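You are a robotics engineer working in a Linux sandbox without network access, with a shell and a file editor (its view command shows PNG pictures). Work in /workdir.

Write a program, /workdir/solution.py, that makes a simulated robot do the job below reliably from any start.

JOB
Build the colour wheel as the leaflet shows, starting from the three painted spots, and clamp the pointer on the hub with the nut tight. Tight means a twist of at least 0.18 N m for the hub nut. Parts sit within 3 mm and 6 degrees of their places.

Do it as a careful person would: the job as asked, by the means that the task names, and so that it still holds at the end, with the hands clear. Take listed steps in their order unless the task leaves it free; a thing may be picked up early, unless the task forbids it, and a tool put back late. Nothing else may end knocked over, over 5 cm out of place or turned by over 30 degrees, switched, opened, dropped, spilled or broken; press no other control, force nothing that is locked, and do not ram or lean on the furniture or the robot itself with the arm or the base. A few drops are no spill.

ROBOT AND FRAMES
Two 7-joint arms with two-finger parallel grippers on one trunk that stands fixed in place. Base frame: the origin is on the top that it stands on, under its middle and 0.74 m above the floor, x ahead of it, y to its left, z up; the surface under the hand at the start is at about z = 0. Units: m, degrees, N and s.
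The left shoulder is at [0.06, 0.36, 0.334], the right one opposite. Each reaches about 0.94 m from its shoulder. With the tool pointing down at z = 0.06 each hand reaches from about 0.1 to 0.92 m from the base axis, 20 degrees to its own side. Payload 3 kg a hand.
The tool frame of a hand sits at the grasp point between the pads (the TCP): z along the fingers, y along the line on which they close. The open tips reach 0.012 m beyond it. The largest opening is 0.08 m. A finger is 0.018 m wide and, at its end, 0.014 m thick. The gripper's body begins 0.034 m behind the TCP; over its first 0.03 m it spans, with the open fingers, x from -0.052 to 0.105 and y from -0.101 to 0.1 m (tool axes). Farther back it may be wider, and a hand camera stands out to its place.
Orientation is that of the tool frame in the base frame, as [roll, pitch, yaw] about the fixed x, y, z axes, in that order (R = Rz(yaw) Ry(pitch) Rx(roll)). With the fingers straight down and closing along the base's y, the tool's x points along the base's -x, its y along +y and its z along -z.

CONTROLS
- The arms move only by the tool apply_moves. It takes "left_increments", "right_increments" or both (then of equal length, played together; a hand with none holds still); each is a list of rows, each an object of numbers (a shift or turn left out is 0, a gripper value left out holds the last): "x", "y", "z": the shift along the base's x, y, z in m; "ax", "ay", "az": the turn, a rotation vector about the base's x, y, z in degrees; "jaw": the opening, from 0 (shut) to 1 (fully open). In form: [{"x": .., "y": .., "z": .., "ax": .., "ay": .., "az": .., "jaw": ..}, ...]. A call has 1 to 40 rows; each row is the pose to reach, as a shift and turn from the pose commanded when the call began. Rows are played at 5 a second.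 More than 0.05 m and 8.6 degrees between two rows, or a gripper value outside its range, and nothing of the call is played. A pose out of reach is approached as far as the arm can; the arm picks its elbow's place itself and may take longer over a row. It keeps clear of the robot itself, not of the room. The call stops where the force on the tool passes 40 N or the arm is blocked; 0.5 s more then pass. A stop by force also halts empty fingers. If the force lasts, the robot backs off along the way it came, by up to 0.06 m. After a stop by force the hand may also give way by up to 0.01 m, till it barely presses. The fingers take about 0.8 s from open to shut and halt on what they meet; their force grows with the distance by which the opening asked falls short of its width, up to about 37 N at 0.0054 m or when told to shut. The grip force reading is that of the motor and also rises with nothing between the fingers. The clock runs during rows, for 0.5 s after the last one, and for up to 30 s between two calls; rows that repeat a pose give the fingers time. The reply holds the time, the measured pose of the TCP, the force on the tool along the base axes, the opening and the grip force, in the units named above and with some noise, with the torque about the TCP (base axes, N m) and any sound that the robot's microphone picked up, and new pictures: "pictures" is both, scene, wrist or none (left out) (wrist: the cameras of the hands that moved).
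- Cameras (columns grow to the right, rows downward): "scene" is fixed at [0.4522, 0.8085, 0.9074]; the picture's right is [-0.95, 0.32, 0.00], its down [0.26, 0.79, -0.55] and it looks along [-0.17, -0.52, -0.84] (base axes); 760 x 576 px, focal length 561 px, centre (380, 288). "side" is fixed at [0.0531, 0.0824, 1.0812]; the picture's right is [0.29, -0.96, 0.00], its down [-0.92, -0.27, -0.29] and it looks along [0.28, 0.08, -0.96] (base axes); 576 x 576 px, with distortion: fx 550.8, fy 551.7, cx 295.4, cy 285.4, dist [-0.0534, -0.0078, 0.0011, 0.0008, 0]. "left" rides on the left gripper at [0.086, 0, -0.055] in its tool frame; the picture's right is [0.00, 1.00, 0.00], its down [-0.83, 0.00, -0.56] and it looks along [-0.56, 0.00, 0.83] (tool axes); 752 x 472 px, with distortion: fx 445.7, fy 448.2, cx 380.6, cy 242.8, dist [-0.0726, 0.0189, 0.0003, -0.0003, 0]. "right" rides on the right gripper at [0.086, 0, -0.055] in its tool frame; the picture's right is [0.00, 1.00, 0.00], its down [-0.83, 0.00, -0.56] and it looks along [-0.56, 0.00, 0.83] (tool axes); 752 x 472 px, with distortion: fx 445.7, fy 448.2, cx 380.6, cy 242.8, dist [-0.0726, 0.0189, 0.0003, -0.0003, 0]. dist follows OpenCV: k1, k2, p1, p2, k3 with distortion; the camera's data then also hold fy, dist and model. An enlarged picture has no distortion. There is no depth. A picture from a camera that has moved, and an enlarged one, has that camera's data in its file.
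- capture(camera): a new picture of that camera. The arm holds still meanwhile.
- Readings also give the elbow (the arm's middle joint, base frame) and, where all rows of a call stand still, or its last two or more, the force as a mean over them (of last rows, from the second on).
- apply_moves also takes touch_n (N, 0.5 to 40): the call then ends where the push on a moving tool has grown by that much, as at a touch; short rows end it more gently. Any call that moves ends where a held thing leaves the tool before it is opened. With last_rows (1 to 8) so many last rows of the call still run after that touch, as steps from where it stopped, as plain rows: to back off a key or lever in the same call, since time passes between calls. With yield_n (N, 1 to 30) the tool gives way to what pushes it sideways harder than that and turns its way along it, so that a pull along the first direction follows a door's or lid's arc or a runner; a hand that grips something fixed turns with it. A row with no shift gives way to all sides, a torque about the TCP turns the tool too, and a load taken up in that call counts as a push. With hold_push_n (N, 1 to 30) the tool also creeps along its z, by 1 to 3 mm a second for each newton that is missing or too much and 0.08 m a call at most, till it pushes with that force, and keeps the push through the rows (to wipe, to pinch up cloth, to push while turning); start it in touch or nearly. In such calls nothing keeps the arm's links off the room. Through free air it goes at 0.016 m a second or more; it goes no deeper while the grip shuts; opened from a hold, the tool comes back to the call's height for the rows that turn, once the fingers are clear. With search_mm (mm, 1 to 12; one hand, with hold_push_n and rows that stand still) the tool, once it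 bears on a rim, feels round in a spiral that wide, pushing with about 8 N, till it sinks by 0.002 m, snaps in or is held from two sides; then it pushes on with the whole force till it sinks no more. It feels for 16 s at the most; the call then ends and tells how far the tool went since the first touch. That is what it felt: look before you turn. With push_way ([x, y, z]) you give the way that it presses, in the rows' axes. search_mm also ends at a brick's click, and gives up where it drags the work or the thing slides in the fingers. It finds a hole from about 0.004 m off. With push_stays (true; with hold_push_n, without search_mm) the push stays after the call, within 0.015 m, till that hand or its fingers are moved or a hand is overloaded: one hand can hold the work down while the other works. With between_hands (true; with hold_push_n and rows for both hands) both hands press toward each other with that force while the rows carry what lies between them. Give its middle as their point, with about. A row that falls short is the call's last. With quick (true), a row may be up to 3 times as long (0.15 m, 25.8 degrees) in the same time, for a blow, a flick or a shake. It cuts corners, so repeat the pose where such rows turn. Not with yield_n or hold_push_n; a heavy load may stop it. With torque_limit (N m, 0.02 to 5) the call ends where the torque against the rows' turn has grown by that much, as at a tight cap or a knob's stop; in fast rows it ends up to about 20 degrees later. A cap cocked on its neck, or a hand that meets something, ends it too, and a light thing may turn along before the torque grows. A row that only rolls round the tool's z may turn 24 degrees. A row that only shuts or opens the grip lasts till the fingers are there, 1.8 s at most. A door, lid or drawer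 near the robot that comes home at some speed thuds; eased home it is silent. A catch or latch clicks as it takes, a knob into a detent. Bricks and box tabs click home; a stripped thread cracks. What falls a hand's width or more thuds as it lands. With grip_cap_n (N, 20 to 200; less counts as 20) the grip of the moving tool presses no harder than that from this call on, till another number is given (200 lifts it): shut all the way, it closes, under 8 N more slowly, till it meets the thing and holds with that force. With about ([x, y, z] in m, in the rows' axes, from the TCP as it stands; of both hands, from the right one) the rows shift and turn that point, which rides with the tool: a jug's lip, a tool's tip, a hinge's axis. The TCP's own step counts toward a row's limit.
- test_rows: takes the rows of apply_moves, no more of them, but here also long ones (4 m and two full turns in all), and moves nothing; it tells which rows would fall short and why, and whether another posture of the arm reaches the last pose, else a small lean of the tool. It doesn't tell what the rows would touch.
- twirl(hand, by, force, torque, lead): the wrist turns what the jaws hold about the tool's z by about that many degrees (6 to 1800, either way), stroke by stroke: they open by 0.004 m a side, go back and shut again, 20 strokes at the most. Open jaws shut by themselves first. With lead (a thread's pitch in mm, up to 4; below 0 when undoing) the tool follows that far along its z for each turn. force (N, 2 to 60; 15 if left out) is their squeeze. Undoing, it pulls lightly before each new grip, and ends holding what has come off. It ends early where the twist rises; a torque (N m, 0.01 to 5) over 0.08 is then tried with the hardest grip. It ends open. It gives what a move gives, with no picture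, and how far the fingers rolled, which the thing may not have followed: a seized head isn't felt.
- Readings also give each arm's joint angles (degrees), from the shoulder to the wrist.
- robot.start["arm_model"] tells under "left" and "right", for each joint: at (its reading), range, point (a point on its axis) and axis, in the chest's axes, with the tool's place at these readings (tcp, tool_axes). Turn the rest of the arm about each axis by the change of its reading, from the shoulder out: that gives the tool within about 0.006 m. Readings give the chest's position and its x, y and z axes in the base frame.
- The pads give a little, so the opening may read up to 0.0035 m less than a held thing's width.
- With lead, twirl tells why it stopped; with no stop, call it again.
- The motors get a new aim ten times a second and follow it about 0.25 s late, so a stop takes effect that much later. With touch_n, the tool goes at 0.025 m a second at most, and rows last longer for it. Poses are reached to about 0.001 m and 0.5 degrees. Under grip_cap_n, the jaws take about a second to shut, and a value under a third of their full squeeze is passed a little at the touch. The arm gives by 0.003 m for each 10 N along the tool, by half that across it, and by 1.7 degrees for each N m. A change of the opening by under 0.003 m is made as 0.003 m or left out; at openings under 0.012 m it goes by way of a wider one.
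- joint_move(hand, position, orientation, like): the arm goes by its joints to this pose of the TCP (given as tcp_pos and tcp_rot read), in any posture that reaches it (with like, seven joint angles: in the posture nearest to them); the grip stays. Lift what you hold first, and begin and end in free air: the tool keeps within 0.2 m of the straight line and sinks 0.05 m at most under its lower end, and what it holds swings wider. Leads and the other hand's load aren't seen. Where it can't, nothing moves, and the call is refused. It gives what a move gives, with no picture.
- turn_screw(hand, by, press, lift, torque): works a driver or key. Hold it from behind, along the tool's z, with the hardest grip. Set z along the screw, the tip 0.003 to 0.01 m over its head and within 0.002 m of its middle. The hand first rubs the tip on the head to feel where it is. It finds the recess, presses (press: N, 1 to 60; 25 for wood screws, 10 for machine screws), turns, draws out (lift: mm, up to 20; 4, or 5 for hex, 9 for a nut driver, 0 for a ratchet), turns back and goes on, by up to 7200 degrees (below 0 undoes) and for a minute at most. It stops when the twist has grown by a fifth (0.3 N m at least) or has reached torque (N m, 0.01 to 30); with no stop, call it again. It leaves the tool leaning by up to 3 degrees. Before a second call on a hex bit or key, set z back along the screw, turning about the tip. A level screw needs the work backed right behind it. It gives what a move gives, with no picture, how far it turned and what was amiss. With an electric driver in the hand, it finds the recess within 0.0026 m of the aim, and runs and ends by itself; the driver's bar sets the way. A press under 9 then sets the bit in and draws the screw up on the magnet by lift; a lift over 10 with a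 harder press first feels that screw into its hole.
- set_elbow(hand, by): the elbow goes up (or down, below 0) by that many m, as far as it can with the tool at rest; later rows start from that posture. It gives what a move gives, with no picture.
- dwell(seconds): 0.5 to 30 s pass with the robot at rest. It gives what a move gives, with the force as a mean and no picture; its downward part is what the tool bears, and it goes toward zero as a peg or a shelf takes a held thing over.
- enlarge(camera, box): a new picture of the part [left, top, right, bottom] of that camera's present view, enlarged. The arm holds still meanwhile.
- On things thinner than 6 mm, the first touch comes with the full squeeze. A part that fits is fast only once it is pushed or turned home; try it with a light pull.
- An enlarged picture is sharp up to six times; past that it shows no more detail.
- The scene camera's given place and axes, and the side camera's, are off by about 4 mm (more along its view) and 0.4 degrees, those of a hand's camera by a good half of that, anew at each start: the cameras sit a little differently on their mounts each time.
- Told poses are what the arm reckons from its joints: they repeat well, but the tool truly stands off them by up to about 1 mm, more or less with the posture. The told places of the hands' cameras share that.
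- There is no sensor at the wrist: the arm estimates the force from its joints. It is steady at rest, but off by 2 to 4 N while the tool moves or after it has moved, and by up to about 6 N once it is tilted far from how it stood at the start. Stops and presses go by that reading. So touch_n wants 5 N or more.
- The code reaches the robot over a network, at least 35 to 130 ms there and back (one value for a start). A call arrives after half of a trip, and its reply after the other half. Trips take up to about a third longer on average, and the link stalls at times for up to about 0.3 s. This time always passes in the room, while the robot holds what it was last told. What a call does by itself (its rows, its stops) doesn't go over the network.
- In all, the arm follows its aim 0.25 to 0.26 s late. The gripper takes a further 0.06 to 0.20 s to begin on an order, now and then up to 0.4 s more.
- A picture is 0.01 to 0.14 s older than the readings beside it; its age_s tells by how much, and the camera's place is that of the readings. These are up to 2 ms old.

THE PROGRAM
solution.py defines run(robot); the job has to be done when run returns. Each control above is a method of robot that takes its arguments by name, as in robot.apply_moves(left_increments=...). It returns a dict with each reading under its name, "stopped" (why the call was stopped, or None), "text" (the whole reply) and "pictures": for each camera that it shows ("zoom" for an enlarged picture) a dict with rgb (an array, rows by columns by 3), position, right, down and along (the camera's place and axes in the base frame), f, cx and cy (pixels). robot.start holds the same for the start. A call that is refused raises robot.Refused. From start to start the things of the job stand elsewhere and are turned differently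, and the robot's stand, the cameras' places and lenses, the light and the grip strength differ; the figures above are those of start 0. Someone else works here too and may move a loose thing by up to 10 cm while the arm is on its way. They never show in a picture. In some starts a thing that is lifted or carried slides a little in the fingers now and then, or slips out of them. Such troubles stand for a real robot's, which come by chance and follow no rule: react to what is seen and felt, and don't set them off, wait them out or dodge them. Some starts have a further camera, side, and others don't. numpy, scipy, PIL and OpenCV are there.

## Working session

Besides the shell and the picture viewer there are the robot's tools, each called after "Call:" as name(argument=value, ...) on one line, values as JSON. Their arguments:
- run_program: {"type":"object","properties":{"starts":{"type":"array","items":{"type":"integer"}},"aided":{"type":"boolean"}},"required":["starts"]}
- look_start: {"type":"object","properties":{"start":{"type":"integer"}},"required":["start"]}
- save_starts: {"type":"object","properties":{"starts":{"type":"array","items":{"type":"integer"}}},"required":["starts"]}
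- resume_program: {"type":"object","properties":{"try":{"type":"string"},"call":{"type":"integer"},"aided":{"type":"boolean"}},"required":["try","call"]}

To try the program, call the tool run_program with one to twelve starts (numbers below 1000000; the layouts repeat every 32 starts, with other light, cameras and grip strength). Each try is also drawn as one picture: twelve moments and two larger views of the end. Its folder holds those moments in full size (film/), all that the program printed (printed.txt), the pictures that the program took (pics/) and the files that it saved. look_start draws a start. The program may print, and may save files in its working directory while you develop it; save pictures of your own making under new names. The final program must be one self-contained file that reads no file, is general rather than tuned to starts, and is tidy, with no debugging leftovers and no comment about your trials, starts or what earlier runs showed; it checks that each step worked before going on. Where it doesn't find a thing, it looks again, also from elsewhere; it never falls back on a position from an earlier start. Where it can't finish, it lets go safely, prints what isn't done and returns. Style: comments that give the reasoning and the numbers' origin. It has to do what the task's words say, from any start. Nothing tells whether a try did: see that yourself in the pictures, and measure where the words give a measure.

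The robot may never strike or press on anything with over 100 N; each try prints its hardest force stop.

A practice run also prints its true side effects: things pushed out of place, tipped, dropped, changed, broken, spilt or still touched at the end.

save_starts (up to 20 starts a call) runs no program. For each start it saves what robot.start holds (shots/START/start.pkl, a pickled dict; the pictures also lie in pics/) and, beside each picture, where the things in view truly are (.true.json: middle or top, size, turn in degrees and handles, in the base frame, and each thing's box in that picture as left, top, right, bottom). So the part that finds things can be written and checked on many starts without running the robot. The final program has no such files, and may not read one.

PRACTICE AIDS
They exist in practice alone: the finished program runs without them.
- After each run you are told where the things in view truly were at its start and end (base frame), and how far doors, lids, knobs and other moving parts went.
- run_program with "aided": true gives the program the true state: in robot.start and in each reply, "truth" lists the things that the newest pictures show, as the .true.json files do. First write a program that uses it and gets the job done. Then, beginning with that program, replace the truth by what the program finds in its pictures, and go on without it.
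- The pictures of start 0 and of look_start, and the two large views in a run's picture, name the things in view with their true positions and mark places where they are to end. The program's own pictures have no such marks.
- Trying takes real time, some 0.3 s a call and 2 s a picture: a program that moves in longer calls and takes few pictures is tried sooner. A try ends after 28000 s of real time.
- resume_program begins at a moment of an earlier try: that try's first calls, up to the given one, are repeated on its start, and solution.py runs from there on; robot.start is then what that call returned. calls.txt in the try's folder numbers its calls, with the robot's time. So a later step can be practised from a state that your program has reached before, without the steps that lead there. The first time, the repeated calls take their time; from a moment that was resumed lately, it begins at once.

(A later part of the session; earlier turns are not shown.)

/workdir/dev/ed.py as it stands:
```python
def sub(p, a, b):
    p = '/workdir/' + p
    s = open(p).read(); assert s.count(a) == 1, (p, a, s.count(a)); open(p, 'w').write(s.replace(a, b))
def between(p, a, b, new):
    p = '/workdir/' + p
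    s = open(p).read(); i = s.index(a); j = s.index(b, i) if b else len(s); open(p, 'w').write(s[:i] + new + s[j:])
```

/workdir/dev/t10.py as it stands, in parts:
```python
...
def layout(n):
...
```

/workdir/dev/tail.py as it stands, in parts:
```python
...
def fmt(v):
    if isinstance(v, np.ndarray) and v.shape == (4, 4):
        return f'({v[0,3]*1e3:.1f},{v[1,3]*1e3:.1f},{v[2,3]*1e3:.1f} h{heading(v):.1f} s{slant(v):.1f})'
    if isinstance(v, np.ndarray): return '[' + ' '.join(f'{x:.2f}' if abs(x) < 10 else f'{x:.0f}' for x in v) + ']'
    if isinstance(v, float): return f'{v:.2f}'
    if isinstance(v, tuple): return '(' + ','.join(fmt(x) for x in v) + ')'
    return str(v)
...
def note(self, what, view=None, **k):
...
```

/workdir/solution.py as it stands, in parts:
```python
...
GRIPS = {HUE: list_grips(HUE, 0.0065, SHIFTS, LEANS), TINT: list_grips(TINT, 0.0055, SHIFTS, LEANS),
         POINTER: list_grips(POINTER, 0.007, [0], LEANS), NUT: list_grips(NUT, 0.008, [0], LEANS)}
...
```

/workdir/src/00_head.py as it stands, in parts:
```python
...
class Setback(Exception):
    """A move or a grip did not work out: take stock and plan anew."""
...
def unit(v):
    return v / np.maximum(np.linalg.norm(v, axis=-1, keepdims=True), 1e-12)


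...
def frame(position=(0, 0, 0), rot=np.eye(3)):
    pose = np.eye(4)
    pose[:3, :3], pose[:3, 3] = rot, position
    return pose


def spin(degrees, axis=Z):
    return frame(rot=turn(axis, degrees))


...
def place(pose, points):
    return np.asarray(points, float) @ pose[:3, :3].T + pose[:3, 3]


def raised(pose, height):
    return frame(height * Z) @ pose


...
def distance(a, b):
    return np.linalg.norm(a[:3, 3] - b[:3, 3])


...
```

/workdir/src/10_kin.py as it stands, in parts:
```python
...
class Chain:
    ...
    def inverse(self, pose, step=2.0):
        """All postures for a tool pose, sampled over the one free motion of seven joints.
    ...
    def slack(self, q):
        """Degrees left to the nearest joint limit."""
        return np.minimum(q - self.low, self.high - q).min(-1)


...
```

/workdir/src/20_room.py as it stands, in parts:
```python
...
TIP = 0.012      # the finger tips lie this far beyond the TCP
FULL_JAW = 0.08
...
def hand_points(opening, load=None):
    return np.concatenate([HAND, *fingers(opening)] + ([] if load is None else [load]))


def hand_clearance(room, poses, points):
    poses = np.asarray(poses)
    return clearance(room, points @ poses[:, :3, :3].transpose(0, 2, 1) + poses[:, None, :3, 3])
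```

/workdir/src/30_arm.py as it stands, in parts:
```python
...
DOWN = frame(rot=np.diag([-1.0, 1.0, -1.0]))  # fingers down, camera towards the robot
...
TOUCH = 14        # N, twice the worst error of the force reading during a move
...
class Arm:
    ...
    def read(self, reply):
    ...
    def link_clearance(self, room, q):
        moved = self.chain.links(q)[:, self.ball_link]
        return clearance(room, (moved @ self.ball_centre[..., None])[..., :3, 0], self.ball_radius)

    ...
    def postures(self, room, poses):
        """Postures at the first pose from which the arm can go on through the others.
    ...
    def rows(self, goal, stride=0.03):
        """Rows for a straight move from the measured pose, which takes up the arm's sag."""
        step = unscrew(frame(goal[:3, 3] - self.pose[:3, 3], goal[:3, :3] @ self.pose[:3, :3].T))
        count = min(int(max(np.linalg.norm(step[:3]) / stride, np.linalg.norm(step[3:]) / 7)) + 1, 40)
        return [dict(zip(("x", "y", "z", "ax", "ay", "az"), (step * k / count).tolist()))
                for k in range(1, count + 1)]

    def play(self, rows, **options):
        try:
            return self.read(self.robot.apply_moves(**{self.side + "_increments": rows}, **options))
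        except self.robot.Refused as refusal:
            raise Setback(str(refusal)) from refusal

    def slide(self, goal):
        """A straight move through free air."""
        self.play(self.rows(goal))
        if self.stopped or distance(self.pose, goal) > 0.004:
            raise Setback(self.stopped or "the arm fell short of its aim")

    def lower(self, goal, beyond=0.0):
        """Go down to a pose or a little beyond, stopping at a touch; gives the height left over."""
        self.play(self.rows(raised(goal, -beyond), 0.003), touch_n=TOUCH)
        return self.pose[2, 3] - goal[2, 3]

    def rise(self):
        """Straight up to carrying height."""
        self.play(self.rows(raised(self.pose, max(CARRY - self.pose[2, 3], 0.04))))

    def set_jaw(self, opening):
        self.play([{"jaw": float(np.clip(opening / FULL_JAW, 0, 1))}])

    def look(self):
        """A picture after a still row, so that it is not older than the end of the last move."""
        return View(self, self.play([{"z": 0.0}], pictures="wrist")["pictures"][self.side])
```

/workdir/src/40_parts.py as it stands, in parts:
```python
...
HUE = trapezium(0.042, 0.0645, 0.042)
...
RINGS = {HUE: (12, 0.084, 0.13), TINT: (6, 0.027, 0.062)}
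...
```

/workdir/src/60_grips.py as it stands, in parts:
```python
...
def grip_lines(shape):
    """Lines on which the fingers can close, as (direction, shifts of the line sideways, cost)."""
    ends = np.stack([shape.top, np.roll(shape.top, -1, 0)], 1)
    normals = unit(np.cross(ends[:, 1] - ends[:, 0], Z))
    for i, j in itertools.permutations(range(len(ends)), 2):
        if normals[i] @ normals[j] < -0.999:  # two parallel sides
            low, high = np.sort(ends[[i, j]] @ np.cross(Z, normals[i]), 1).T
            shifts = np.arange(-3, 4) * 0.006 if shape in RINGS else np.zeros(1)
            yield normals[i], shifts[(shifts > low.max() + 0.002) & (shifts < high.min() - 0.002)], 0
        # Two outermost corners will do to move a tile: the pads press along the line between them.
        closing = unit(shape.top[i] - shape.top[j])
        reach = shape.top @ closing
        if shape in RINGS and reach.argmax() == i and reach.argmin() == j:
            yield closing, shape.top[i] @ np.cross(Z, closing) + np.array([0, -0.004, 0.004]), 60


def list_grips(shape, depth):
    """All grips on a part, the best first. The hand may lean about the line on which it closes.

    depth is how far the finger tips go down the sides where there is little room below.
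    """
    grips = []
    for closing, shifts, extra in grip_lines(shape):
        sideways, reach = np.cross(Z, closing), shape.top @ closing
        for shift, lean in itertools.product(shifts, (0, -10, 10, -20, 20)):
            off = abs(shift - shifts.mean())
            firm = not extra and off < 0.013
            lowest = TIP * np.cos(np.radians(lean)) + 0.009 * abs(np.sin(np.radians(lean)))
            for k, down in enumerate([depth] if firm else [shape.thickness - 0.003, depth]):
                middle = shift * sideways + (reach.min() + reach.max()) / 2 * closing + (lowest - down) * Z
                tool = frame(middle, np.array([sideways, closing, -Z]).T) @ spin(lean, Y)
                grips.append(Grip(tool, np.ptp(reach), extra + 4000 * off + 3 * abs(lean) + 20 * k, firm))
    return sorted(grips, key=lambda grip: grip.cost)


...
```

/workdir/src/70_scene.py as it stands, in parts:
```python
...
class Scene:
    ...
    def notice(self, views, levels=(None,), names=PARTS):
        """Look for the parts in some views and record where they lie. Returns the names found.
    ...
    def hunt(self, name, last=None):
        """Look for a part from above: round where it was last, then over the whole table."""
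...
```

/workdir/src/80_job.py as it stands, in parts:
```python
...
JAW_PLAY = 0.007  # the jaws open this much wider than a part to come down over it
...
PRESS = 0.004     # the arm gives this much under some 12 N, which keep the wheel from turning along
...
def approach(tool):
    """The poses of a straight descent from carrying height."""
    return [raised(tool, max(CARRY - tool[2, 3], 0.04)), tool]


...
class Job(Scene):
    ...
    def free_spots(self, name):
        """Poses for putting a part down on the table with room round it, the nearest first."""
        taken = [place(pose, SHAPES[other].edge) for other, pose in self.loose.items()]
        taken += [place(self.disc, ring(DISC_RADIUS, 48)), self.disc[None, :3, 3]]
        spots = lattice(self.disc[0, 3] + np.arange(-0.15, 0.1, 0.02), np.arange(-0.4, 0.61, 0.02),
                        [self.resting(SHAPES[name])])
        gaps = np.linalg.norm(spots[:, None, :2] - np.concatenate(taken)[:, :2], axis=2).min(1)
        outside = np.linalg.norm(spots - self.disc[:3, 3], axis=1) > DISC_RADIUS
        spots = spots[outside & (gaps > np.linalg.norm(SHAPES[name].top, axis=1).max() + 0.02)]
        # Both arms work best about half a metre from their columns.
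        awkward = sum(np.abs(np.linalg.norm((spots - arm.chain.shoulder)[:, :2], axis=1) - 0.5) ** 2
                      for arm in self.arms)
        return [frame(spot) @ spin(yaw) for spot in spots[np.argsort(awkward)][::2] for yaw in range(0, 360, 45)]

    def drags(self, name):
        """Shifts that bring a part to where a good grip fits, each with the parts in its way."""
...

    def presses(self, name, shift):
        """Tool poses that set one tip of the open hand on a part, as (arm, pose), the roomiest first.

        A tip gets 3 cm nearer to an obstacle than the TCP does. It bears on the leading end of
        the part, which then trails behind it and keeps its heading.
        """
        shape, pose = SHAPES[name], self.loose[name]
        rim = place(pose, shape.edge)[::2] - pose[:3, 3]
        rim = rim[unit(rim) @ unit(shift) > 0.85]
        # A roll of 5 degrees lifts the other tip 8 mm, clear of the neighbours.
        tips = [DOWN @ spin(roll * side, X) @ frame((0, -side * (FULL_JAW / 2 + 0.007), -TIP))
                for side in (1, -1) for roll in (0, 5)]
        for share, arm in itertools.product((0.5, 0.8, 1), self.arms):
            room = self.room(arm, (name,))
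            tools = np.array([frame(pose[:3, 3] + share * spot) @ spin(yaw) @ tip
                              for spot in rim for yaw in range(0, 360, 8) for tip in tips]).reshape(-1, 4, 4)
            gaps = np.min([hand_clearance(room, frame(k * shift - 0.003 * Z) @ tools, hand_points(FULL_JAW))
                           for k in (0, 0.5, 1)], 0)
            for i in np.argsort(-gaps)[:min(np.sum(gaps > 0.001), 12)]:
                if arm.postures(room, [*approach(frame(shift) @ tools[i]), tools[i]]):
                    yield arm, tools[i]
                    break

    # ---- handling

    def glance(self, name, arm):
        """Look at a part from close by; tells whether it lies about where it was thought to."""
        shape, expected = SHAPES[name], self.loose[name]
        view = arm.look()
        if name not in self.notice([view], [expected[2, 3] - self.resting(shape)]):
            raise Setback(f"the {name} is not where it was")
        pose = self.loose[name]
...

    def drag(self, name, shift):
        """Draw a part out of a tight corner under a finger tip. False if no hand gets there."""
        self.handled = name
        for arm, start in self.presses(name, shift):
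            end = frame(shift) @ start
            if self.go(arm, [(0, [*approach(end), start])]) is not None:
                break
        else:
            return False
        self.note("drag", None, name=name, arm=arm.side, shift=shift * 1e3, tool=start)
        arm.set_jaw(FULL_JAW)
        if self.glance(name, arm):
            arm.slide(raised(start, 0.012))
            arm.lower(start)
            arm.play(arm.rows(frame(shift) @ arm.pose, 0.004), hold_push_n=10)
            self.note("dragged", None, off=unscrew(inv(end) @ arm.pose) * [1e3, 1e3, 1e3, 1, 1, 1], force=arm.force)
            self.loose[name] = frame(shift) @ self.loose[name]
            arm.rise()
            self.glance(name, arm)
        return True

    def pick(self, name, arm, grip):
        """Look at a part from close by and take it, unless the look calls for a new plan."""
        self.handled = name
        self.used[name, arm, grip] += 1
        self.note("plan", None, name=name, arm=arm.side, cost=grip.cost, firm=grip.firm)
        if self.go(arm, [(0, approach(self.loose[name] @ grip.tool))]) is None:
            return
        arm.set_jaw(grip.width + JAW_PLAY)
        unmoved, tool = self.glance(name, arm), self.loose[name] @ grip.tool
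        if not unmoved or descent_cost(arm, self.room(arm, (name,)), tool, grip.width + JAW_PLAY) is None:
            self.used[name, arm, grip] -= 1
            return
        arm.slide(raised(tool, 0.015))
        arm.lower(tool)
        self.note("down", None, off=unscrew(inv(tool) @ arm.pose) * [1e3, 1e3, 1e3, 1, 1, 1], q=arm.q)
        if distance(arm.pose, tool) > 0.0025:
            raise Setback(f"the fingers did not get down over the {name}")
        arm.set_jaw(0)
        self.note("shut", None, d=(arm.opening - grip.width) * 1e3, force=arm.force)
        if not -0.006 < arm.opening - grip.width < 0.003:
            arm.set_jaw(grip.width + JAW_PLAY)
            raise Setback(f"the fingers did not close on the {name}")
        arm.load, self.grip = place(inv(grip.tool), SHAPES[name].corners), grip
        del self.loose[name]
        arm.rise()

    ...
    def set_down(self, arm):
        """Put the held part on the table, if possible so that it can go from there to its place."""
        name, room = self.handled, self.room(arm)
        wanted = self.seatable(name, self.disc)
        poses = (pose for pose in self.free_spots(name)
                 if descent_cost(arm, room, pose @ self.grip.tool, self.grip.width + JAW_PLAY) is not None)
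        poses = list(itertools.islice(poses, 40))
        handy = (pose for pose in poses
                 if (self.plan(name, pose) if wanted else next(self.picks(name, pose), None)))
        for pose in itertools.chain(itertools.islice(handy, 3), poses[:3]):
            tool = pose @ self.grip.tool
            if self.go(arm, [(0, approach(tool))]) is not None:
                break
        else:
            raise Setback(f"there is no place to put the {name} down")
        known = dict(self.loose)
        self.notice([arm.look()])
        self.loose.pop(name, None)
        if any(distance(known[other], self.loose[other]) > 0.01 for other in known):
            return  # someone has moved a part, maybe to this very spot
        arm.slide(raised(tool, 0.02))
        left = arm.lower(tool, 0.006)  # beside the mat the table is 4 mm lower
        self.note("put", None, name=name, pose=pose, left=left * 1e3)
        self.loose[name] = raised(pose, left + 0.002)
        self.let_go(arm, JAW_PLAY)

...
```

View /workdir/dev/o.png

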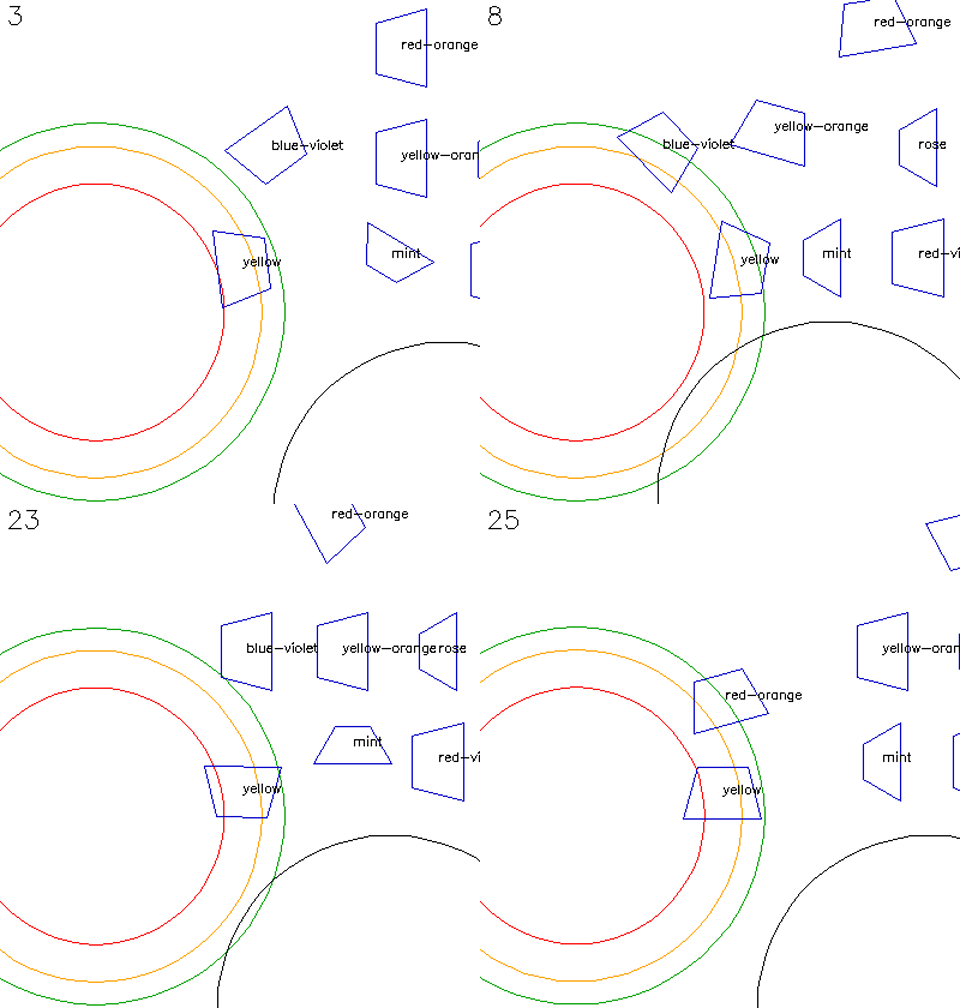

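```bash
cd /workdir && cat > dev/e1.py <<'E'
exec(open('dev/ed.py').read())
sub('src/60_grips.py', '''            shifts = np.arange(-3, 4) * 0.006 if shape in RINGS else np.zeros(1)
            yield normals[i], shifts[(shifts > low.max() + 0.002) & (shifts < high.min() - 0.002)], 0
''', '''            shifts = np.arange(-4, 5) * 0.006 if shape in RINGS else np.zeros(1)
            # At least 5 mm of each pad's 18 must bear.
            yield normals[i], shifts[(shifts > low.max() - 0.004) & (shifts < high.min() + 0.004)], 0
''')
sub('src/60_grips.py', '''                middle = shift * sideways + (reach.min() + reach.max()) / 2 * closing + (lowest - down) * Z
                tool = frame(middle, np.array([sideways, closing, -Z]).T) @ spin(lean, Y)
''', '''                middle = shift * sideways + (reach.min() + reach.max()) / 2 * closing - down / 2 * Z
                tool = (frame(middle, np.array([sideways, closing, -Z]).T) @ spin(lean, Y)
                        @ frame((down / 2 - lowest) / np.cos(np.radians(lean)) * Z))
''')
sub('src/60_grips.py', '''            shifts = np.arange(-4, 5)''', '''            shifts = np.arange(-4, 5)''')
sub('src/60_grips.py', '''        if normals[i] @ normals[j] < -0.999:  # two parallel sides
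            low, high = np.sort(ends[[i, j]] @ np.cross(Z, normals[i]), 1).T
''', '''        low, high = np.sort(ends[[i, j]] @ np.cross(Z, normals[i]), 1).T
        if normals[i] @ normals[j] < -0.999 and high.min() - low.max() > 0.005:  # two parallel sides
''')
p='src/80_job.py'
sub(p,'np.arange(-0.15, 0.1, 0.02)','np.arange(-0.12, 0.1, 0.02)')
s=open(p).read()
a=s.index('    def presses(self'); b=s.index('    # ---- handling')
s=s[:a]+'''    def presses(self, name, shift):
        """Tool poses that set one tip of the open hand on a part, as (arm, pose), the roomiest first.

        A tip gets 2 cm nearer to an obstacle than the TCP does. It bears near the part's middle:
        further ahead, the pull would tip the part over its leading edge.
        """
        tips = []
        # A roll of 5 degrees lifts the other tip 8 mm, clear of the neighbours.
        for lean, side, roll in itertools.product((0, 10, -10, 20, -20), (1, -1), (2, 5)):
            tilted = DOWN @ spin(lean, Y) @ spin(roll * side, X)
            bearing = (-0.009 * np.sign(lean), side * (FULL_JAW / 2 + 0.01), TIP)
            tips.append(tilted @ frame(-np.array(bearing)))
        for ahead, arm in itertools.product((0, 0.004, 0.008), self.arms):
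            room, spot = self.room(arm, (name,)), self.loose[name][:3, 3] + ahead * unit(shift)
            tools = np.array([frame(spot) @ spin(yaw) @ tip for yaw in range(0, 360, 6) for tip in tips])
            gaps = np.min([hand_clearance(room, frame(k * shift - 0.003 * Z) @ tools, hand_points(FULL_JAW))
                           for k in (0, 0.5, 1)], 0)
            for i in np.argsort(-gaps)[:min(np.sum(gaps > 0.001), 30)]:
                if arm.postures(room, [*approach(frame(shift) @ tools[i]), tools[i]]):
                    yield arm, tools[i]
                    break

'''+s[b:]
a=s.index('        arm.set_jaw(FULL_JAW)\n        if self.glance'); b=s.index('    def pick(self')
s=s[:a]+'''        arm.set_jaw(FULL_JAW)
        if self.disturbed(arm):
            return True
        arm.slide(raised(start, 0.012))
        left = arm.lower(start, 0.008)
        self.note("pressed", None, left=left * 1e3, force=arm.force)
        if not arm.stopped or abs(left) > 0.005:
            raise Setback(f"the finger did not come down on the {name}")
        # Pressing by a set depth, the tip cannot dig in if it slides off.
        arm.play([{"z": -PRESS / 2}])
        arm.play(arm.rows(frame(shift) @ arm.pose, 0.004), touch_n=1.5 * TOUCH)
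        self.note("dragged", None, off=(arm.pose - end)[:3, 3] * 1e3, force=arm.force, q=arm.q)
        self.loose[name] = frame((arm.pose - start)[:3, 3] * (1, 1, 0)) @ self.loose[name]
        arm.rise()
        self.hunt(name, self.loose[name][:3, 3])
        return True

'''+s[b:]
s=s.replace('''    def drag(self, name, shift):''','''    def disturbed(self, arm):
        """Whether a look shows that someone has moved a part, maybe to where the hand is going."""
        known = dict(self.loose)
        self.notice([arm.look()])
        if arm.load is not None:
            self.loose.pop(self.handled, None)
        return any(distance(known[name], self.loose[name]) > 0.01 for name in known)

    def drag(self, name, shift):''')
s=s.replace('''        known = dict(self.loose)
        self.notice([arm.look()])
        self.loose.pop(name, None)
        if any(distance(known[other], self.loose[other]) > 0.01 for other in known):
            return  # someone has moved a part, maybe to this very spot
''','''        if self.disturbed(arm):
            return
''')
open(p,'w').write(s)
E
python3 dev/e1.py; python3 dev/t10.py 3 8 23 25 4 17 28; cat > dev/t11.py <<'E'
exec(open('dev/t10.py').read().split("if __name__")[0])
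for n in map(int,sys.argv[1:]):
    job=layout(n); t=time.time()
    d=job.drags('yellow'); print(n,round(time.time()-t,1),[(fmt(s[:2]*1e3),o) for s,o in d[:6]])
    for s,o in d[:3]:
        t=time.time(); p=next(job.presses('yellow',s),None)
        print('  ',p and (p[0].side,fmt(p[1]),'lowest pt',fmt((lambda P:P[P[:,2].argmin()])(place(p[1],hand_points(FULL_JAW)))*1e3)),fmt(job.loose['yellow']),round(time.time()-t,1))
E
python3 dev/t11.py 3 8 23 25
```

```text
{0: 310, 1: 270, 2: 10, 3: 60}
3 yellow r128 NONE; blue r174 l w64 c90 [2s]
8 yellow r143 NONE; blue-violet r155 l w68 c90 [2s]
23 yellow r124 NONE [2s]
25 yellow r123 NONE [2s]
4 yellow r157 l w64 c90; lilac r305 l w65 c60 [1s]
17 blue r184 r w68 c90 [1s]
28 blue r179 r w64 c90 [1s]
3 2.4 [('[85 0.00]', ['mint']), ('[79 33]', ['mint']), ('[60 60]', ['blue-violet'])]
   None (182.0,398.0,16.5 h-173.0 s0.0) 3.8
   None (182.0,398.0,16.5 h-173.0 s0.0) 3.8
   None (182.0,398.0,16.5 h-173.0 s0.0) 3.8
8 1.5 [('[0.00 65]', []), ('[65 0.00]', ['mint']), ('[60 25]', ['mint']), ('[46 46]', ['mint']), ('[25 60]', ['yellow-orange']), ('[85 0.00]', ['mint'])]
   ('left', '(189.0,448.2,35.9 h6.0 s20.6)', 'lowest pt', '[197 396 17]') (197.0,400.0,17.5 h171.0 s0.0) 0.7
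   None (197.0,400.0,17.5 h171.0 s0.0) 4.0
   None (197.0,400.0,17.5 h171.0 s0.0) 3.7
23 0.9 [('[32 32]', []), ('[17 42]', []), ('[25 60]', []), ('[45 0.00]', ['mint']), ('[42 17]', ['mint']), ('[65 0.00]', ['mint'])]
   None (182.0,380.0,17.5 h89.0 s0.0) 3.9
   ('left', '(187.3,436.2,35.9 h-6.0 s20.6)', 'lowest pt', '[184 383 17]') (182.0,380.0,17.5 h89.0 s0.0) 3.3
   ('left', '(187.3,436.2,35.9 h-6.0 s20.6)', 'lowest pt', '[184 383 17]') (182.0,380.0,17.5 h89.0 s0.0) 3.3
25 0.9 [('[45 0.00]', []), ('[42 17]', []), ('[32 32]', []), ('[32 -32]', []), ('[42 -17]', []), ('[65 0.00]', [])]
   None (182.0,379.0,16.5 h-90.0 s0.0) 3.7
   None (182.0,379.0,16.5 h-90.0 s0.0) 3.8
   None (182.0,379.0,16.5 h-90.0 s0.0) 3.7
```

```bash
cd /workdir && cat > dev/t11.py <<'E'
exec(open('dev/t10.py').read().split("if __name__")[0])
for n in map(int,sys.argv[1:]):
    job=layout(n); p=job.loose['yellow']; rows=[]
    for g in GRIPS[HUE]:
        tool=p@g.tool
        for arm in job.arms:
            room=job.room(arm,('yellow',)); pts=hand_points(g.width+JAW_PLAY)
            gap=hand_clearance(room,[tool],pts)[0]
            if gap>-0.006:
                which=[k for k,o in enumerate(room) if hand_clearance([o],[tool],pts)[0]<gap+1e-6]
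                info=[]
                for pose in approach(tool):
                    q=arm.chain.inverse(pose); s=arm.chain.slack(q) if len(q) else np.zeros(0); ok=np.abs(q[:,2])<75 if len(q) else s>1
                    lc=arm.link_clearance(room,q) if len(q) else s
                    i=np.argmax(np.where(ok,np.minimum(s,4+lc*1000),-99)) if len(q) else None
                    info.append('none' if i is None else f'n{len(q)} slack {s[i]:.1f} link {lc[i]*1e3:.0f} {q[i].round()}')
                rows.append((gap,f"{arm.side[0]} w{g.width*1e3:.0f} c{g.cost:.0f} {fmt(tool)} gap {gap*1e3:.1f} {which} | {info[0]} | {info[1]}"))
    print(n); [print('  ',r[1]) for r in sorted(rows,reverse=True) if r[1][0]=='l' or 'n' in r[1].split('|')[2][:3] and 'none' not in r[1]]
E
python3 dev/t11.py 25 23 8 | cut -c1-230 | head -40
```

```text
25
   r w42 c176 (210.0,379.0,24.4 h-0.0 s20.0) gap 5.8 [15] | n46 slack 15.6 link -41 [ 40.  83.  71.  60. -54.  75. -88.] | n40 slack 9.9 link -19 [ 43.  89.  69.  56. -56.  72. -90.]
   l w42 c176 (210.0,379.0,24.4 h-0.0 s20.0) gap 5.8 [15] | n44 slack 3.0 link 30 [-34.  18.  34. 157. 160. -30.  20.] | n97 slack 11.8 link 30 [-19.  29.  22. 154. 152. -21.  30.]
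   r w42 c152 (204.0,379.0,24.4 h-0.0 s20.0) gap 3.4 [7] | n46 slack 17.3 link -46 [ 41.  82.  68.  61. -51.  74. -88.] | n40 slack 11.8 link -23 [ 43.  87.  66.  57. -53.  71. -90.]
   l w42 c152 (204.0,379.0,24.4 h-0.0 s20.0) gap 3.4 [6] | n48 slack 3.6 link 30 [  34.   19.  -44.  158. -160.  -29.  -30.] | n102 slack 12.5 link 30 [  16.   30.  -28.  155. -151.  -20.  -40.]
   r w42 c156 (209.4,379.0,20.9 h-0.0 s20.0) gap 2.3 [15] | n46 slack 15.8 link -41 [ 40.  83.  70.  60. -53.  75. -88.] | n40 slack 9.4 link -17 [ 43.  90.  70.  55. -57.  72. -90.]
   r w42 c132 (203.4,379.0,20.9 h-0.0 s20.0) gap 2.3 [15] | n46 slack 17.5 link -47 [ 41.  82.  68.  61. -51.  74. -88.] | n40 slack 11.3 link -21 [ 43.  88.  66.  57. -53.  71. -90.]
   l w42 c156 (209.4,379.0,20.9 h-0.0 s20.0) gap 2.3 [15] | n44 slack 3.0 link 30 [-34.  18.  35. 157. 160. -30.  20.] | n100 slack 12.3 link 30 [  16.   31.  -27.  154. -151.  -21.  -40.]
   l w42 c132 (203.4,379.0,20.9 h-0.0 s20.0) gap 2.3 [15] | n52 slack 3.6 link 30 [  34.   19.  -44.  158. -160.  -29.  -30.] | n101 slack 13.1 link 30 [-19.  30.  22. 155. 150. -20.  32.]
   r w42 c108 (198.0,379.0,24.4 h-0.0 s20.0) gap -2.6 [7] | n46 slack 14.3 link -48 [ 40.  85.  73.  61. -56.  76. -86.] | n41 slack 8.7 link -24 [ 42.  90.  72.  57. -59.  73. -88.]
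   l w42 c108 (198.0,379.0,24.4 h-0.0 s20.0) gap -2.6 [6] | n56 slack 4.0 link 28 [  36.   19.  -47.  159. -159.  -29.  -32.] | n104 slack 13.3 link 28 [-19.  29.  22. 156. 151. -20.  32.]
   r w42 c146 (207.8,379.0,23.4 h-0.0 s10.0) gap -2.8 [7] | n44 slack 18.6 link -63 [ 41.  80.  69.  64. -61.  74. -82.] | n41 slack 8.6 link -32 [ 41.  90.  74.  60. -72.  74. -82.]
   l w42 c146 (207.8,379.0,23.4 h-0.0 s10.0) gap -2.8 [6] | n108 slack 9.6 link 12 [  49.   13.  -64.  164. -154.  -22.  -40.] | n92 slack 12.5 link 13 [ -9.  21.  15. 161. 151.  -9.  34.]
   r w42 c126 (207.5,379.0,19.9 h-0.0 s10.0) gap -3.1 [7] | n44 slack 18.7 link -63 [ 41.  80.  69.  64. -61.  74. -82.] | n41 slack 8.0 link -30 [ 41.  91.  74.  60. -73.  74. -82.]
   l w42 c126 (207.5,379.0,19.9 h-0.0 s10.0) gap -3.1 [6] | n108 slack 9.6 link 12 [  49.   13.  -64.  164. -154.  -22.  -40.] | n82 slack 12.7 link 12 [ -8.  22.  13. 161. 151.  -8.  34.]
23
   r w42 c176 (210.0,379.5,25.4 h-1.0 s20.0) gap 6.8 [15] | n42 slack 13.1 link -39 [ 40.  86.  75.  59. -58.  77. -86.] | n38 slack 7.5 link -17 [ 42.  92.  74.  56. -61.  74. -88.]
   l w42 c176 (210.0,379.5,25.4 h-1.0 s20.0) gap 6.8 [15] | n44 slack 3.0 link 30 [  33.   20.  -43.  157. -161.  -30.  -30.] | n98 slack 11.5 link 30 [  17.   30.  -29.  154. -151.  -21.  -40.]
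   r w42 c152 (204.0,379.6,25.4 h-1.0 s20.0) gap 3.4 [7] | n43 slack 15.0 link -44 [ 40.  84.  72.  60. -55.  75. -86.] | n40 slack 9.6 link -21 [ 42.  89.  70.  57. -58.  72. -88.]
   l w42 c152 (204.0,379.6,25.4 h-1.0 s20.0) gap 3.4 [6] | n48 slack 3.4 link 30 [-34.  17.  35. 158. 160. -30.  20.] | n100 slack 12.3 link 30 [-19.  29.  22. 155. 151. -21.  30.]
   r w42 c156 (209.4,379.5,21.9 h-1.0 s20.0) gap 3.3 [15] | n42 slack 13.3 link -39 [ 40.  86.  74.  59. -58.  77. -86.] | n38 slack 6.9 link -15 [ 42.  92.  74.  55. -62.  74. -88.]
   l w42 c156 (209.4,379.5,21.9 h-1.0 s20.0) gap 3.3 [15] | n44 slack 3.1 link 30 [  33.   20.  -43.  157. -161.  -30.  -30.] | n100 slack 12.2 link 30 [  16.   31.  -28.  154. -151.  -21.  -40.]
   r w42 c132 (203.4,379.6,21.9 h-1.0 s20.0) gap 2.8 [7] | n43 slack 15.1 link -45 [ 40.  84.  72.  61. -55.  75. -86.] | n40 slack 9.0 link -20 [ 42.  90.  71.  56. -58.  72. -88.]
   l w42 c132 (203.4,379.6,21.9 h-1.0 s20.0) gap 2.8 [6] | n48 slack 3.5 link 30 [-34.  17.  35. 158. 160. -29.  20.] | n102 slack 12.8 link 30 [  17.   30.  -28.  155. -150.  -20.  -42.]
   r w42 c108 (198.0,379.7,25.4 h-1.0 s20.0) gap -2.5 [7] | n44 slack 16.6 link -49 [ 41.  82.  69.  61. -52.  74. -86.] | n40 slack 11.4 link -26 [ 43.  88.  67.  58. -54.  70. -88.]
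   l w42 c108 (198.0,379.7,25.4 h-1.0 s20.0) gap -2.5 [6] | n52 slack 4.0 link 28 [-35.  17.  36. 159. 160. -29.  20.] | n104 slack 13.1 link 28 [  17.   30.  -29.  156. -151.  -20.  -42.]
   r w42 c146 (207.8,379.5,24.4 h-1.0 s10.0) gap -2.7 [7] | n45 slack 15.2 link -61 [ 40.  84.  74.  64. -67.  76. -80.] | n44 slack 12.4 link -34 [ 43.  87.  68.  61. -65.  71. -82.]
   l w42 c146 (207.8,379.5,24.4 h-1.0 s10.0) gap -2.7 [6] | n108 slack 9.6 link 13 [-55.  12.  59. 164. 154. -22.  28.] | n99 slack 12.5 link 13 [   4.   21.  -21.  162. -151.   -9.  -46.]
   r w42 c126 (207.5,379.6,20.9 h-1.0 s10.0) gap -3.0 [7] | n45 slack 15.3 link -62 [ 40.  84.  74.  64. -67.  76. -80.] | n42 slack 11.9 link -32 [ 43.  87.  68.  60. -66.  71. -82.]
   l w42 c126 (207.5,379.6,20.9 h-1.0 s10.0) gap -3.0 [6] | n108 slack 9.5 link 13 [-55.  11.  59. 164. 154. -22.  28.] | n82 slack 12.7 link 13 [   3.   22.  -19.  161. -151.   -9.  -46.]
8
   l w68 c156 (204.9,409.5,25.4 h29.3 s20.0) gap 6.8 [15] | n37 slack 2.8 link 30 [   5.   18.  -33.  157. -160.  -30.  -18.] | n83 slack 11.5 link 30 [-45.  30.  29. 154. 152. -21.  40.]
   l w68 c140 (201.4,407.5,25.4 h29.3 s20.0) gap 6.8 [15] | n41 slack 3.2 link 30 [-62.  20.  45. 157. 160. -30.  32.] | n85 slack 12.0 link 30 [  -9.   29.  -20.  154. -152.  -21.  -28.]
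   l w68 c136 (204.3,409.2,21.9 h29.3 s20.0) gap 3.3 [15] | n37 slack 2.9 link 30 [   5.   18.  -33.  157. -160.  -30.  -18.] | n86 slack 12.0 link 30 [ -10.   30.  -20.  154. -152.  -21.  -28.]
   l w68 c120 (200.9,407.2,21.9 h29.3 s20.0) gap 3.3 [15] | n41 slack 3.3 link 30 [-62.  20.  45. 157. 160. -30.  32.] | n88 slack 12.5 link 30 [-44.  31.  29. 154. 151. -20.  42.]
   l w68 c156 (197.9,405.6,25.4 h29.3 s20.0) gap 2.9 [6] | n43 slack 3.6 link 30 [   5.   17.  -33.  158. -160.  -29.  -18.] | n86 slack 12.5 link 30 [-45.  30.  29. 155. 151. -21.  42.]
   l w68 c136 (197.4,405.3,21.9 h29.3 s20.0) gap 2.2 [6] | n45 slack 3.7 link 30 [   5.   17.  -33.  158. -160.  -29.  -18.] | n89 slack 13.0 link 30 [ -10.   29.  -20.  155. -150.  -20.  -30.]
   l w68 c126 (202.9,408.4,24.4 h29.3 s10.0) gap -1.3 [6] | n106 slack 9.7 link 15 [-78.  14.  66. 164. 153. -22.  44.] | n122 slack 12.7 link 15 [ -18.   21.  -14.  161. -150.   -9.  -32.]
   l w68 c106 (202.7,408.2,20.9 h29.3 s10.0) gap -1.6 [6] | n106 slack 9.7 link 14 [  27.   11.  -57.  164. -154.  -22.  -26.] | n132 slack 12.9 link 14 [ -19.   22.  -13.  161. -150.   -9.  -32.]
   l w68 c110 (199.4,406.4,24.4 h29.3 s10.0) gap -5.3 [6] | n106 slack 9.2 link 11 [  28.   11.  -58.  165. -154.  -21.  -26.] | n122 slack 12.0 link 11 [-31.  21.  21. 162. 151.  -9.  48.]
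```

```bash
cd /workdir && wc -l src/*.py && cat src/00_head.py src/10_kin.py src/20_room.py
```

```text
  106 src/00_head.py
   79 src/10_kin.py
   78 src/20_room.py
  222 src/30_arm.py
   86 src/40_parts.py
  273 src/50_view.py
   53 src/60_grips.py
  314 src/70_scene.py
  574 src/80_job.py
 1785 total
"""Build the colour wheel: 18 tiles into the disc's pockets, then the pointer and the nut.

All measuring is done with the hand cameras, by fitting models of the parts to the pictures.
Poses are 4 x 4 matrices in the base frame; lengths are in metres and angles in degrees.
"""
import itertools
from collections import Counter
from contextlib import suppress
from dataclasses import dataclass, replace

import cv2
import numpy as np
from scipy import ndimage
from scipy.optimize import least_squares, linear_sum_assignment
from scipy.spatial import ConvexHull
from scipy.spatial.transform import Rotation


class Stuck(Exception):
    """The job cannot be carried on; the message says why."""


class Setback(Exception):
    """A move or a grip did not work out: take stock and plan anew."""


# ---------------------------------------------------------------------------- geometry

X, Y, Z = np.eye(3)
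inv = np.linalg.inv


def unit(v):
    return v / np.maximum(np.linalg.norm(v, axis=-1, keepdims=True), 1e-12)


def dot(a, b):
    return np.sum(a * b, axis=-1)


def wrap(degrees, period=360.0):
    return (degrees + period / 2) % period - period / 2


def turn(axis, degrees):
    """Rotation matrices about one unit axis, for one angle or an array of them."""
    a = np.radians(np.asarray(degrees, float))[..., None, None]
    k = np.cross(np.eye(3), axis)
    return np.eye(3) + np.sin(a) * k + (1 - np.cos(a)) * (k @ k)


def angle_about(axis, a, b):
    """The turn about an axis that brings vector a round to vector b."""
    return np.degrees(np.arctan2(dot(axis, np.cross(a, b)),
                                 dot(a, b) - dot(axis, a) * dot(axis, b)))


def frame(position=(0, 0, 0), rot=np.eye(3)):
    pose = np.eye(4)
    pose[:3, :3], pose[:3, 3] = rot, position
    return pose


def spin(degrees, axis=Z):
    return frame(rot=turn(axis, degrees))


def screw(step):
    """The pose for a shift (first three numbers) and a rotation vector in degrees (last three)."""
    return frame(step[:3], cv2.Rodrigues(np.radians(step[3:6]))[0])


def unscrew(pose):
    return np.r_[pose[:3, 3], Rotation.from_matrix(pose[:3, :3]).as_rotvec(degrees=True)]


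def place(pose, points):
    return np.asarray(points, float) @ pose[:3, :3].T + pose[:3, 3]


def raised(pose, height):
    return frame(height * Z) @ pose


def heading(pose):
    return np.degrees(np.arctan2(pose[1, 0], pose[0, 0]))


def slant(pose):
    """How far a pose's z axis is from the vertical."""
    return np.degrees(np.arccos(min(abs(pose[2, 2]), 1.0)))


def distance(a, b):
    return np.linalg.norm(a[:3, 3] - b[:3, 3])


def ring(radius, count, start=0.0):
    """Corners of a regular polygon in the plane z = 0, anticlockwise."""
    return radius * turn(Z, start + np.arange(count) * 360 / count)[:, :, 0]


def lattice(xs, ys, zs):
    return np.array(list(itertools.product(xs, ys, zs)), float)


# ---------------------------------------------------------------------------- kinematics

class Chain:
    """Forward and closed-form inverse kinematics of one arm, from robot.start["arm_model"]."""

    def __init__(self, model, chest, chest_axes):
        axes = np.array(chest_axes, float)
        self.at = np.array(model["at"], float)
        self.low, self.high = np.array(model["range"], float).T
        self.points = chest + np.array(model["point"], float) @ axes
        self.axes = unit(np.array(model["axis"], float) @ axes)
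        self.tcp = chest + np.array(model["tcp"], float) @ axes
        tool = (np.array(model["tool_axes"], float) @ axes).T
        self.tool = Rotation.from_matrix(tool).as_matrix()
        self.shoulder, self.elbow, self.wrist = self.points[[1, 3, 5]]
        self.upper = np.linalg.norm(self.elbow - self.shoulder)
        self.fore = np.linalg.norm(self.wrist - self.elbow)

    def links(self, q):
        """For postures q (n x 7): how each link has moved since the start (n x 7 x 4 x 4)."""
        q = np.atleast_2d(q)
        moved = np.tile(np.eye(4), (len(q), 7, 1, 1))
        for j in range(7):
            own = turn(self.axes[j], q[:, j] - self.at[j])
            moved[:, j, :3, :3], moved[:, j, :3, 3] = own, self.points[j] - own @ self.points[j]
            if j:
                moved[:, j] = moved[:, j - 1] @ moved[:, j]
        return moved

    def forward(self, q):
        return self.links(q)[:, 6] @ frame(self.tcp, self.tool)

    def inverse(self, pose, step=2.0):
        """All postures for a tool pose, sampled over the one free motion of seven joints.

        The pose and a value of joint 7 fix the wrist. Its distance from the shoulder gives
        joint 4, the direction to the shoulder joints 5 and 6, and what is left joints 1 to 3.
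        """
        ax = self.axes
        hand = pose[:3, :3] @ self.tool.T
        q7 = np.arange(self.low[6] + 1, self.high[6], step)
        back7 = turn(ax[6], self.at[6] - q7)
        offset = self.points[6] + back7 @ (self.wrist - self.points[6]) - self.tcp
        wrist = pose[:3, 3] + offset @ hand.T
        span = np.linalg.norm(self.shoulder - wrist, axis=1)
        cosine = (self.upper ** 2 + self.fore ** 2 - span ** 2) / (2 * self.upper * self.fore)
        keep = np.abs(cosine) < 1
        q7, link6, wrist = q7[keep], hand @ back7[keep], wrist[keep]
        bend = angle_about(ax[3], self.shoulder - self.elbow, self.wrist - self.elbow)
        d4 = np.sign(bend) * np.degrees(np.arccos(cosine[keep])) - bend
        seen4 = self.elbow + turn(ax[3], -d4) @ (self.shoulder - self.elbow) - self.wrist
        seen6 = np.einsum("nji,nj->ni", link6, self.shoulder - wrist)
        found = []
        for d5, d6, ok in two_turns(ax[4], ax[5], unit(seen6), unit(seen4)):
            link3 = link6 @ turn(ax[5], -d6) @ turn(ax[4], -d5) @ turn(ax[3], -d4)
            for d1, d2, fine in two_turns(ax[0], ax[1], ax[2], link3 @ ax[2]):
                rest = turn(ax[1], -d2) @ turn(ax[0], -d1) @ link3
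                d3 = angle_about(ax[2], ax[3], rest @ ax[3])
                q = self.at + np.stack([d1, d2, d3, d4, d5, d6, q7 - self.at[6]], 1)
                found.append(q[ok & fine])
        middle = (self.low + self.high) / 2
        q = middle + wrap(np.concatenate(found) - middle)
        return q[self.slack(q) > 0]

    def slack(self, q):
        """Degrees left to the nearest joint limit."""
        return np.minimum(q - self.low, self.high - q).min(-1)


def two_turns(first, second, start, goal):
    """Both pairs of angles with turn(first) @ turn(second) @ start = goal, for square axes."""
    a, b = dot(goal, first), dot(start, second)
    rest = 1 - a * a - b * b
    for sign in (1, -1):
        between = (a[..., None] * first + np.asarray(b)[..., None] * second
                   + sign * np.sqrt(np.maximum(rest, 0))[..., None] * np.cross(first, second))
        yield angle_about(first, between, goal), angle_about(second, start, between), rest > 0


# ---------------------------------------------------------------------------- obstacles

class Solid:
    """A convex obstacle, the hull of some corners, grown by a margin."""

    def __init__(self, corners, margin=0.0):
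        self.planes = np.unique(ConvexHull(corners).equations.round(6), axis=0)
        self.margin = margin
        self.low, self.high = np.min(corners, 0), np.max(corners, 0)

    def gap(self, points):
        return (points @ self.planes[:, :3].T + self.planes[:, 3]).max(-1) - self.margin


class Rod:
    """An obstacle made of all points within a radius of a line piece."""

    def __init__(self, start, end, radius):
        self.start, self.along = np.array(start, float), np.subtract(end, start)
        self.margin = radius
        self.low, self.high = np.minimum(start, end), np.maximum(start, end)

    def gap(self, points):
        share = np.clip((points - self.start) @ self.along / dot(self.along, self.along), 0, 1)
        return np.linalg.norm(points - self.start - share[..., None] * self.along, axis=-1) - self.margin


AMPLE = 0.03  # gaps wider than this are all equally good


def clearance(room, points, radii=0.0):
    """The smallest gap of each row of balls (rows x balls x 3) to any obstacle, at most AMPLE."""
    radii = np.broadcast_to(radii, points.shape[:2])
    low, high = points - (radii + AMPLE)[..., None], points + (radii + AMPLE)[..., None]
    least = np.full(points.shape[:2], AMPLE)
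    for thing in room:
        near = ((high > thing.low - thing.margin) & (low < thing.high + thing.margin)).all(-1)
        if near.any():
            least[near] = np.minimum(least[near], thing.gap(points[near]) - radii[near])
    return least.min(1)


# The robot's own camera mast and its foot bracket stand between the arms and lean backwards.
MAST = [Rod((0.01, 0, 0), (0.01, 0, 0.05), 0.055), Rod((0.02, 0, 0), (-0.2, 0, 1.1), 0.06),
        Rod((0.055, 0, 0.105), (-0.1, 0, 0.105), 0.04)]
# The arms stay near the table. It stands in a corner, with a wall from 0.68 m to the right on.
FENCE = [Solid(lattice((-2, 2), (0.92, 2), (-1, 2))), Solid(lattice((-2, 2), (-2, -0.63), (-1, 2))),
         Solid(lattice((-2, -0.28), (-2, 2), (-1, 2)))]

# Points on the hand in the tool frame: palm, body, the box on its back and the camera.
HAND = np.concatenate([
    lattice((-0.02, 0, 0.02), np.linspace(-0.092, 0.092, 11), [-0.034]),
    lattice((-0.024, 0.024), np.linspace(-0.101, 0.101, 9), (-0.043, -0.075, -0.11)),
    lattice((-0.052,), (-0.015, 0.015), (-0.045, -0.083)),
    lattice((0.045, 0.07, 0.105), (-0.014, 0.014), (-0.048, -0.082))])
TIP = 0.012      # the finger tips lie this far beyond the TCP
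FULL_JAW = 0.08
# One finger, its pad in the plane y = 0: 18 x 14.3 mm at the tip, thicker towards the palm.
FINGER = np.concatenate([
    lattice(np.linspace(-0.009, 0.009, 5), np.linspace(0, 0.0143, 4), [TIP]),
    lattice((-0.009, 0, 0.009), (0, 0.0143), [-0.0055]),
    lattice((-0.0105, 0, 0.0105), (0, 0.0253), (-0.022, -0.034))])


def fingers(opening):
    one = FINGER + opening / 2 * Y
    return one, one * (1, -1, 1)


def hand_points(opening, load=None):
    return np.concatenate([HAND, *fingers(opening)] + ([] if load is None else [load]))


def hand_clearance(room, poses, points):
    poses = np.asarray(poses)
    return clearance(room, points @ poses[:, :3, :3].transpose(0, 2, 1) + poses[:, None, :3, 3])
```

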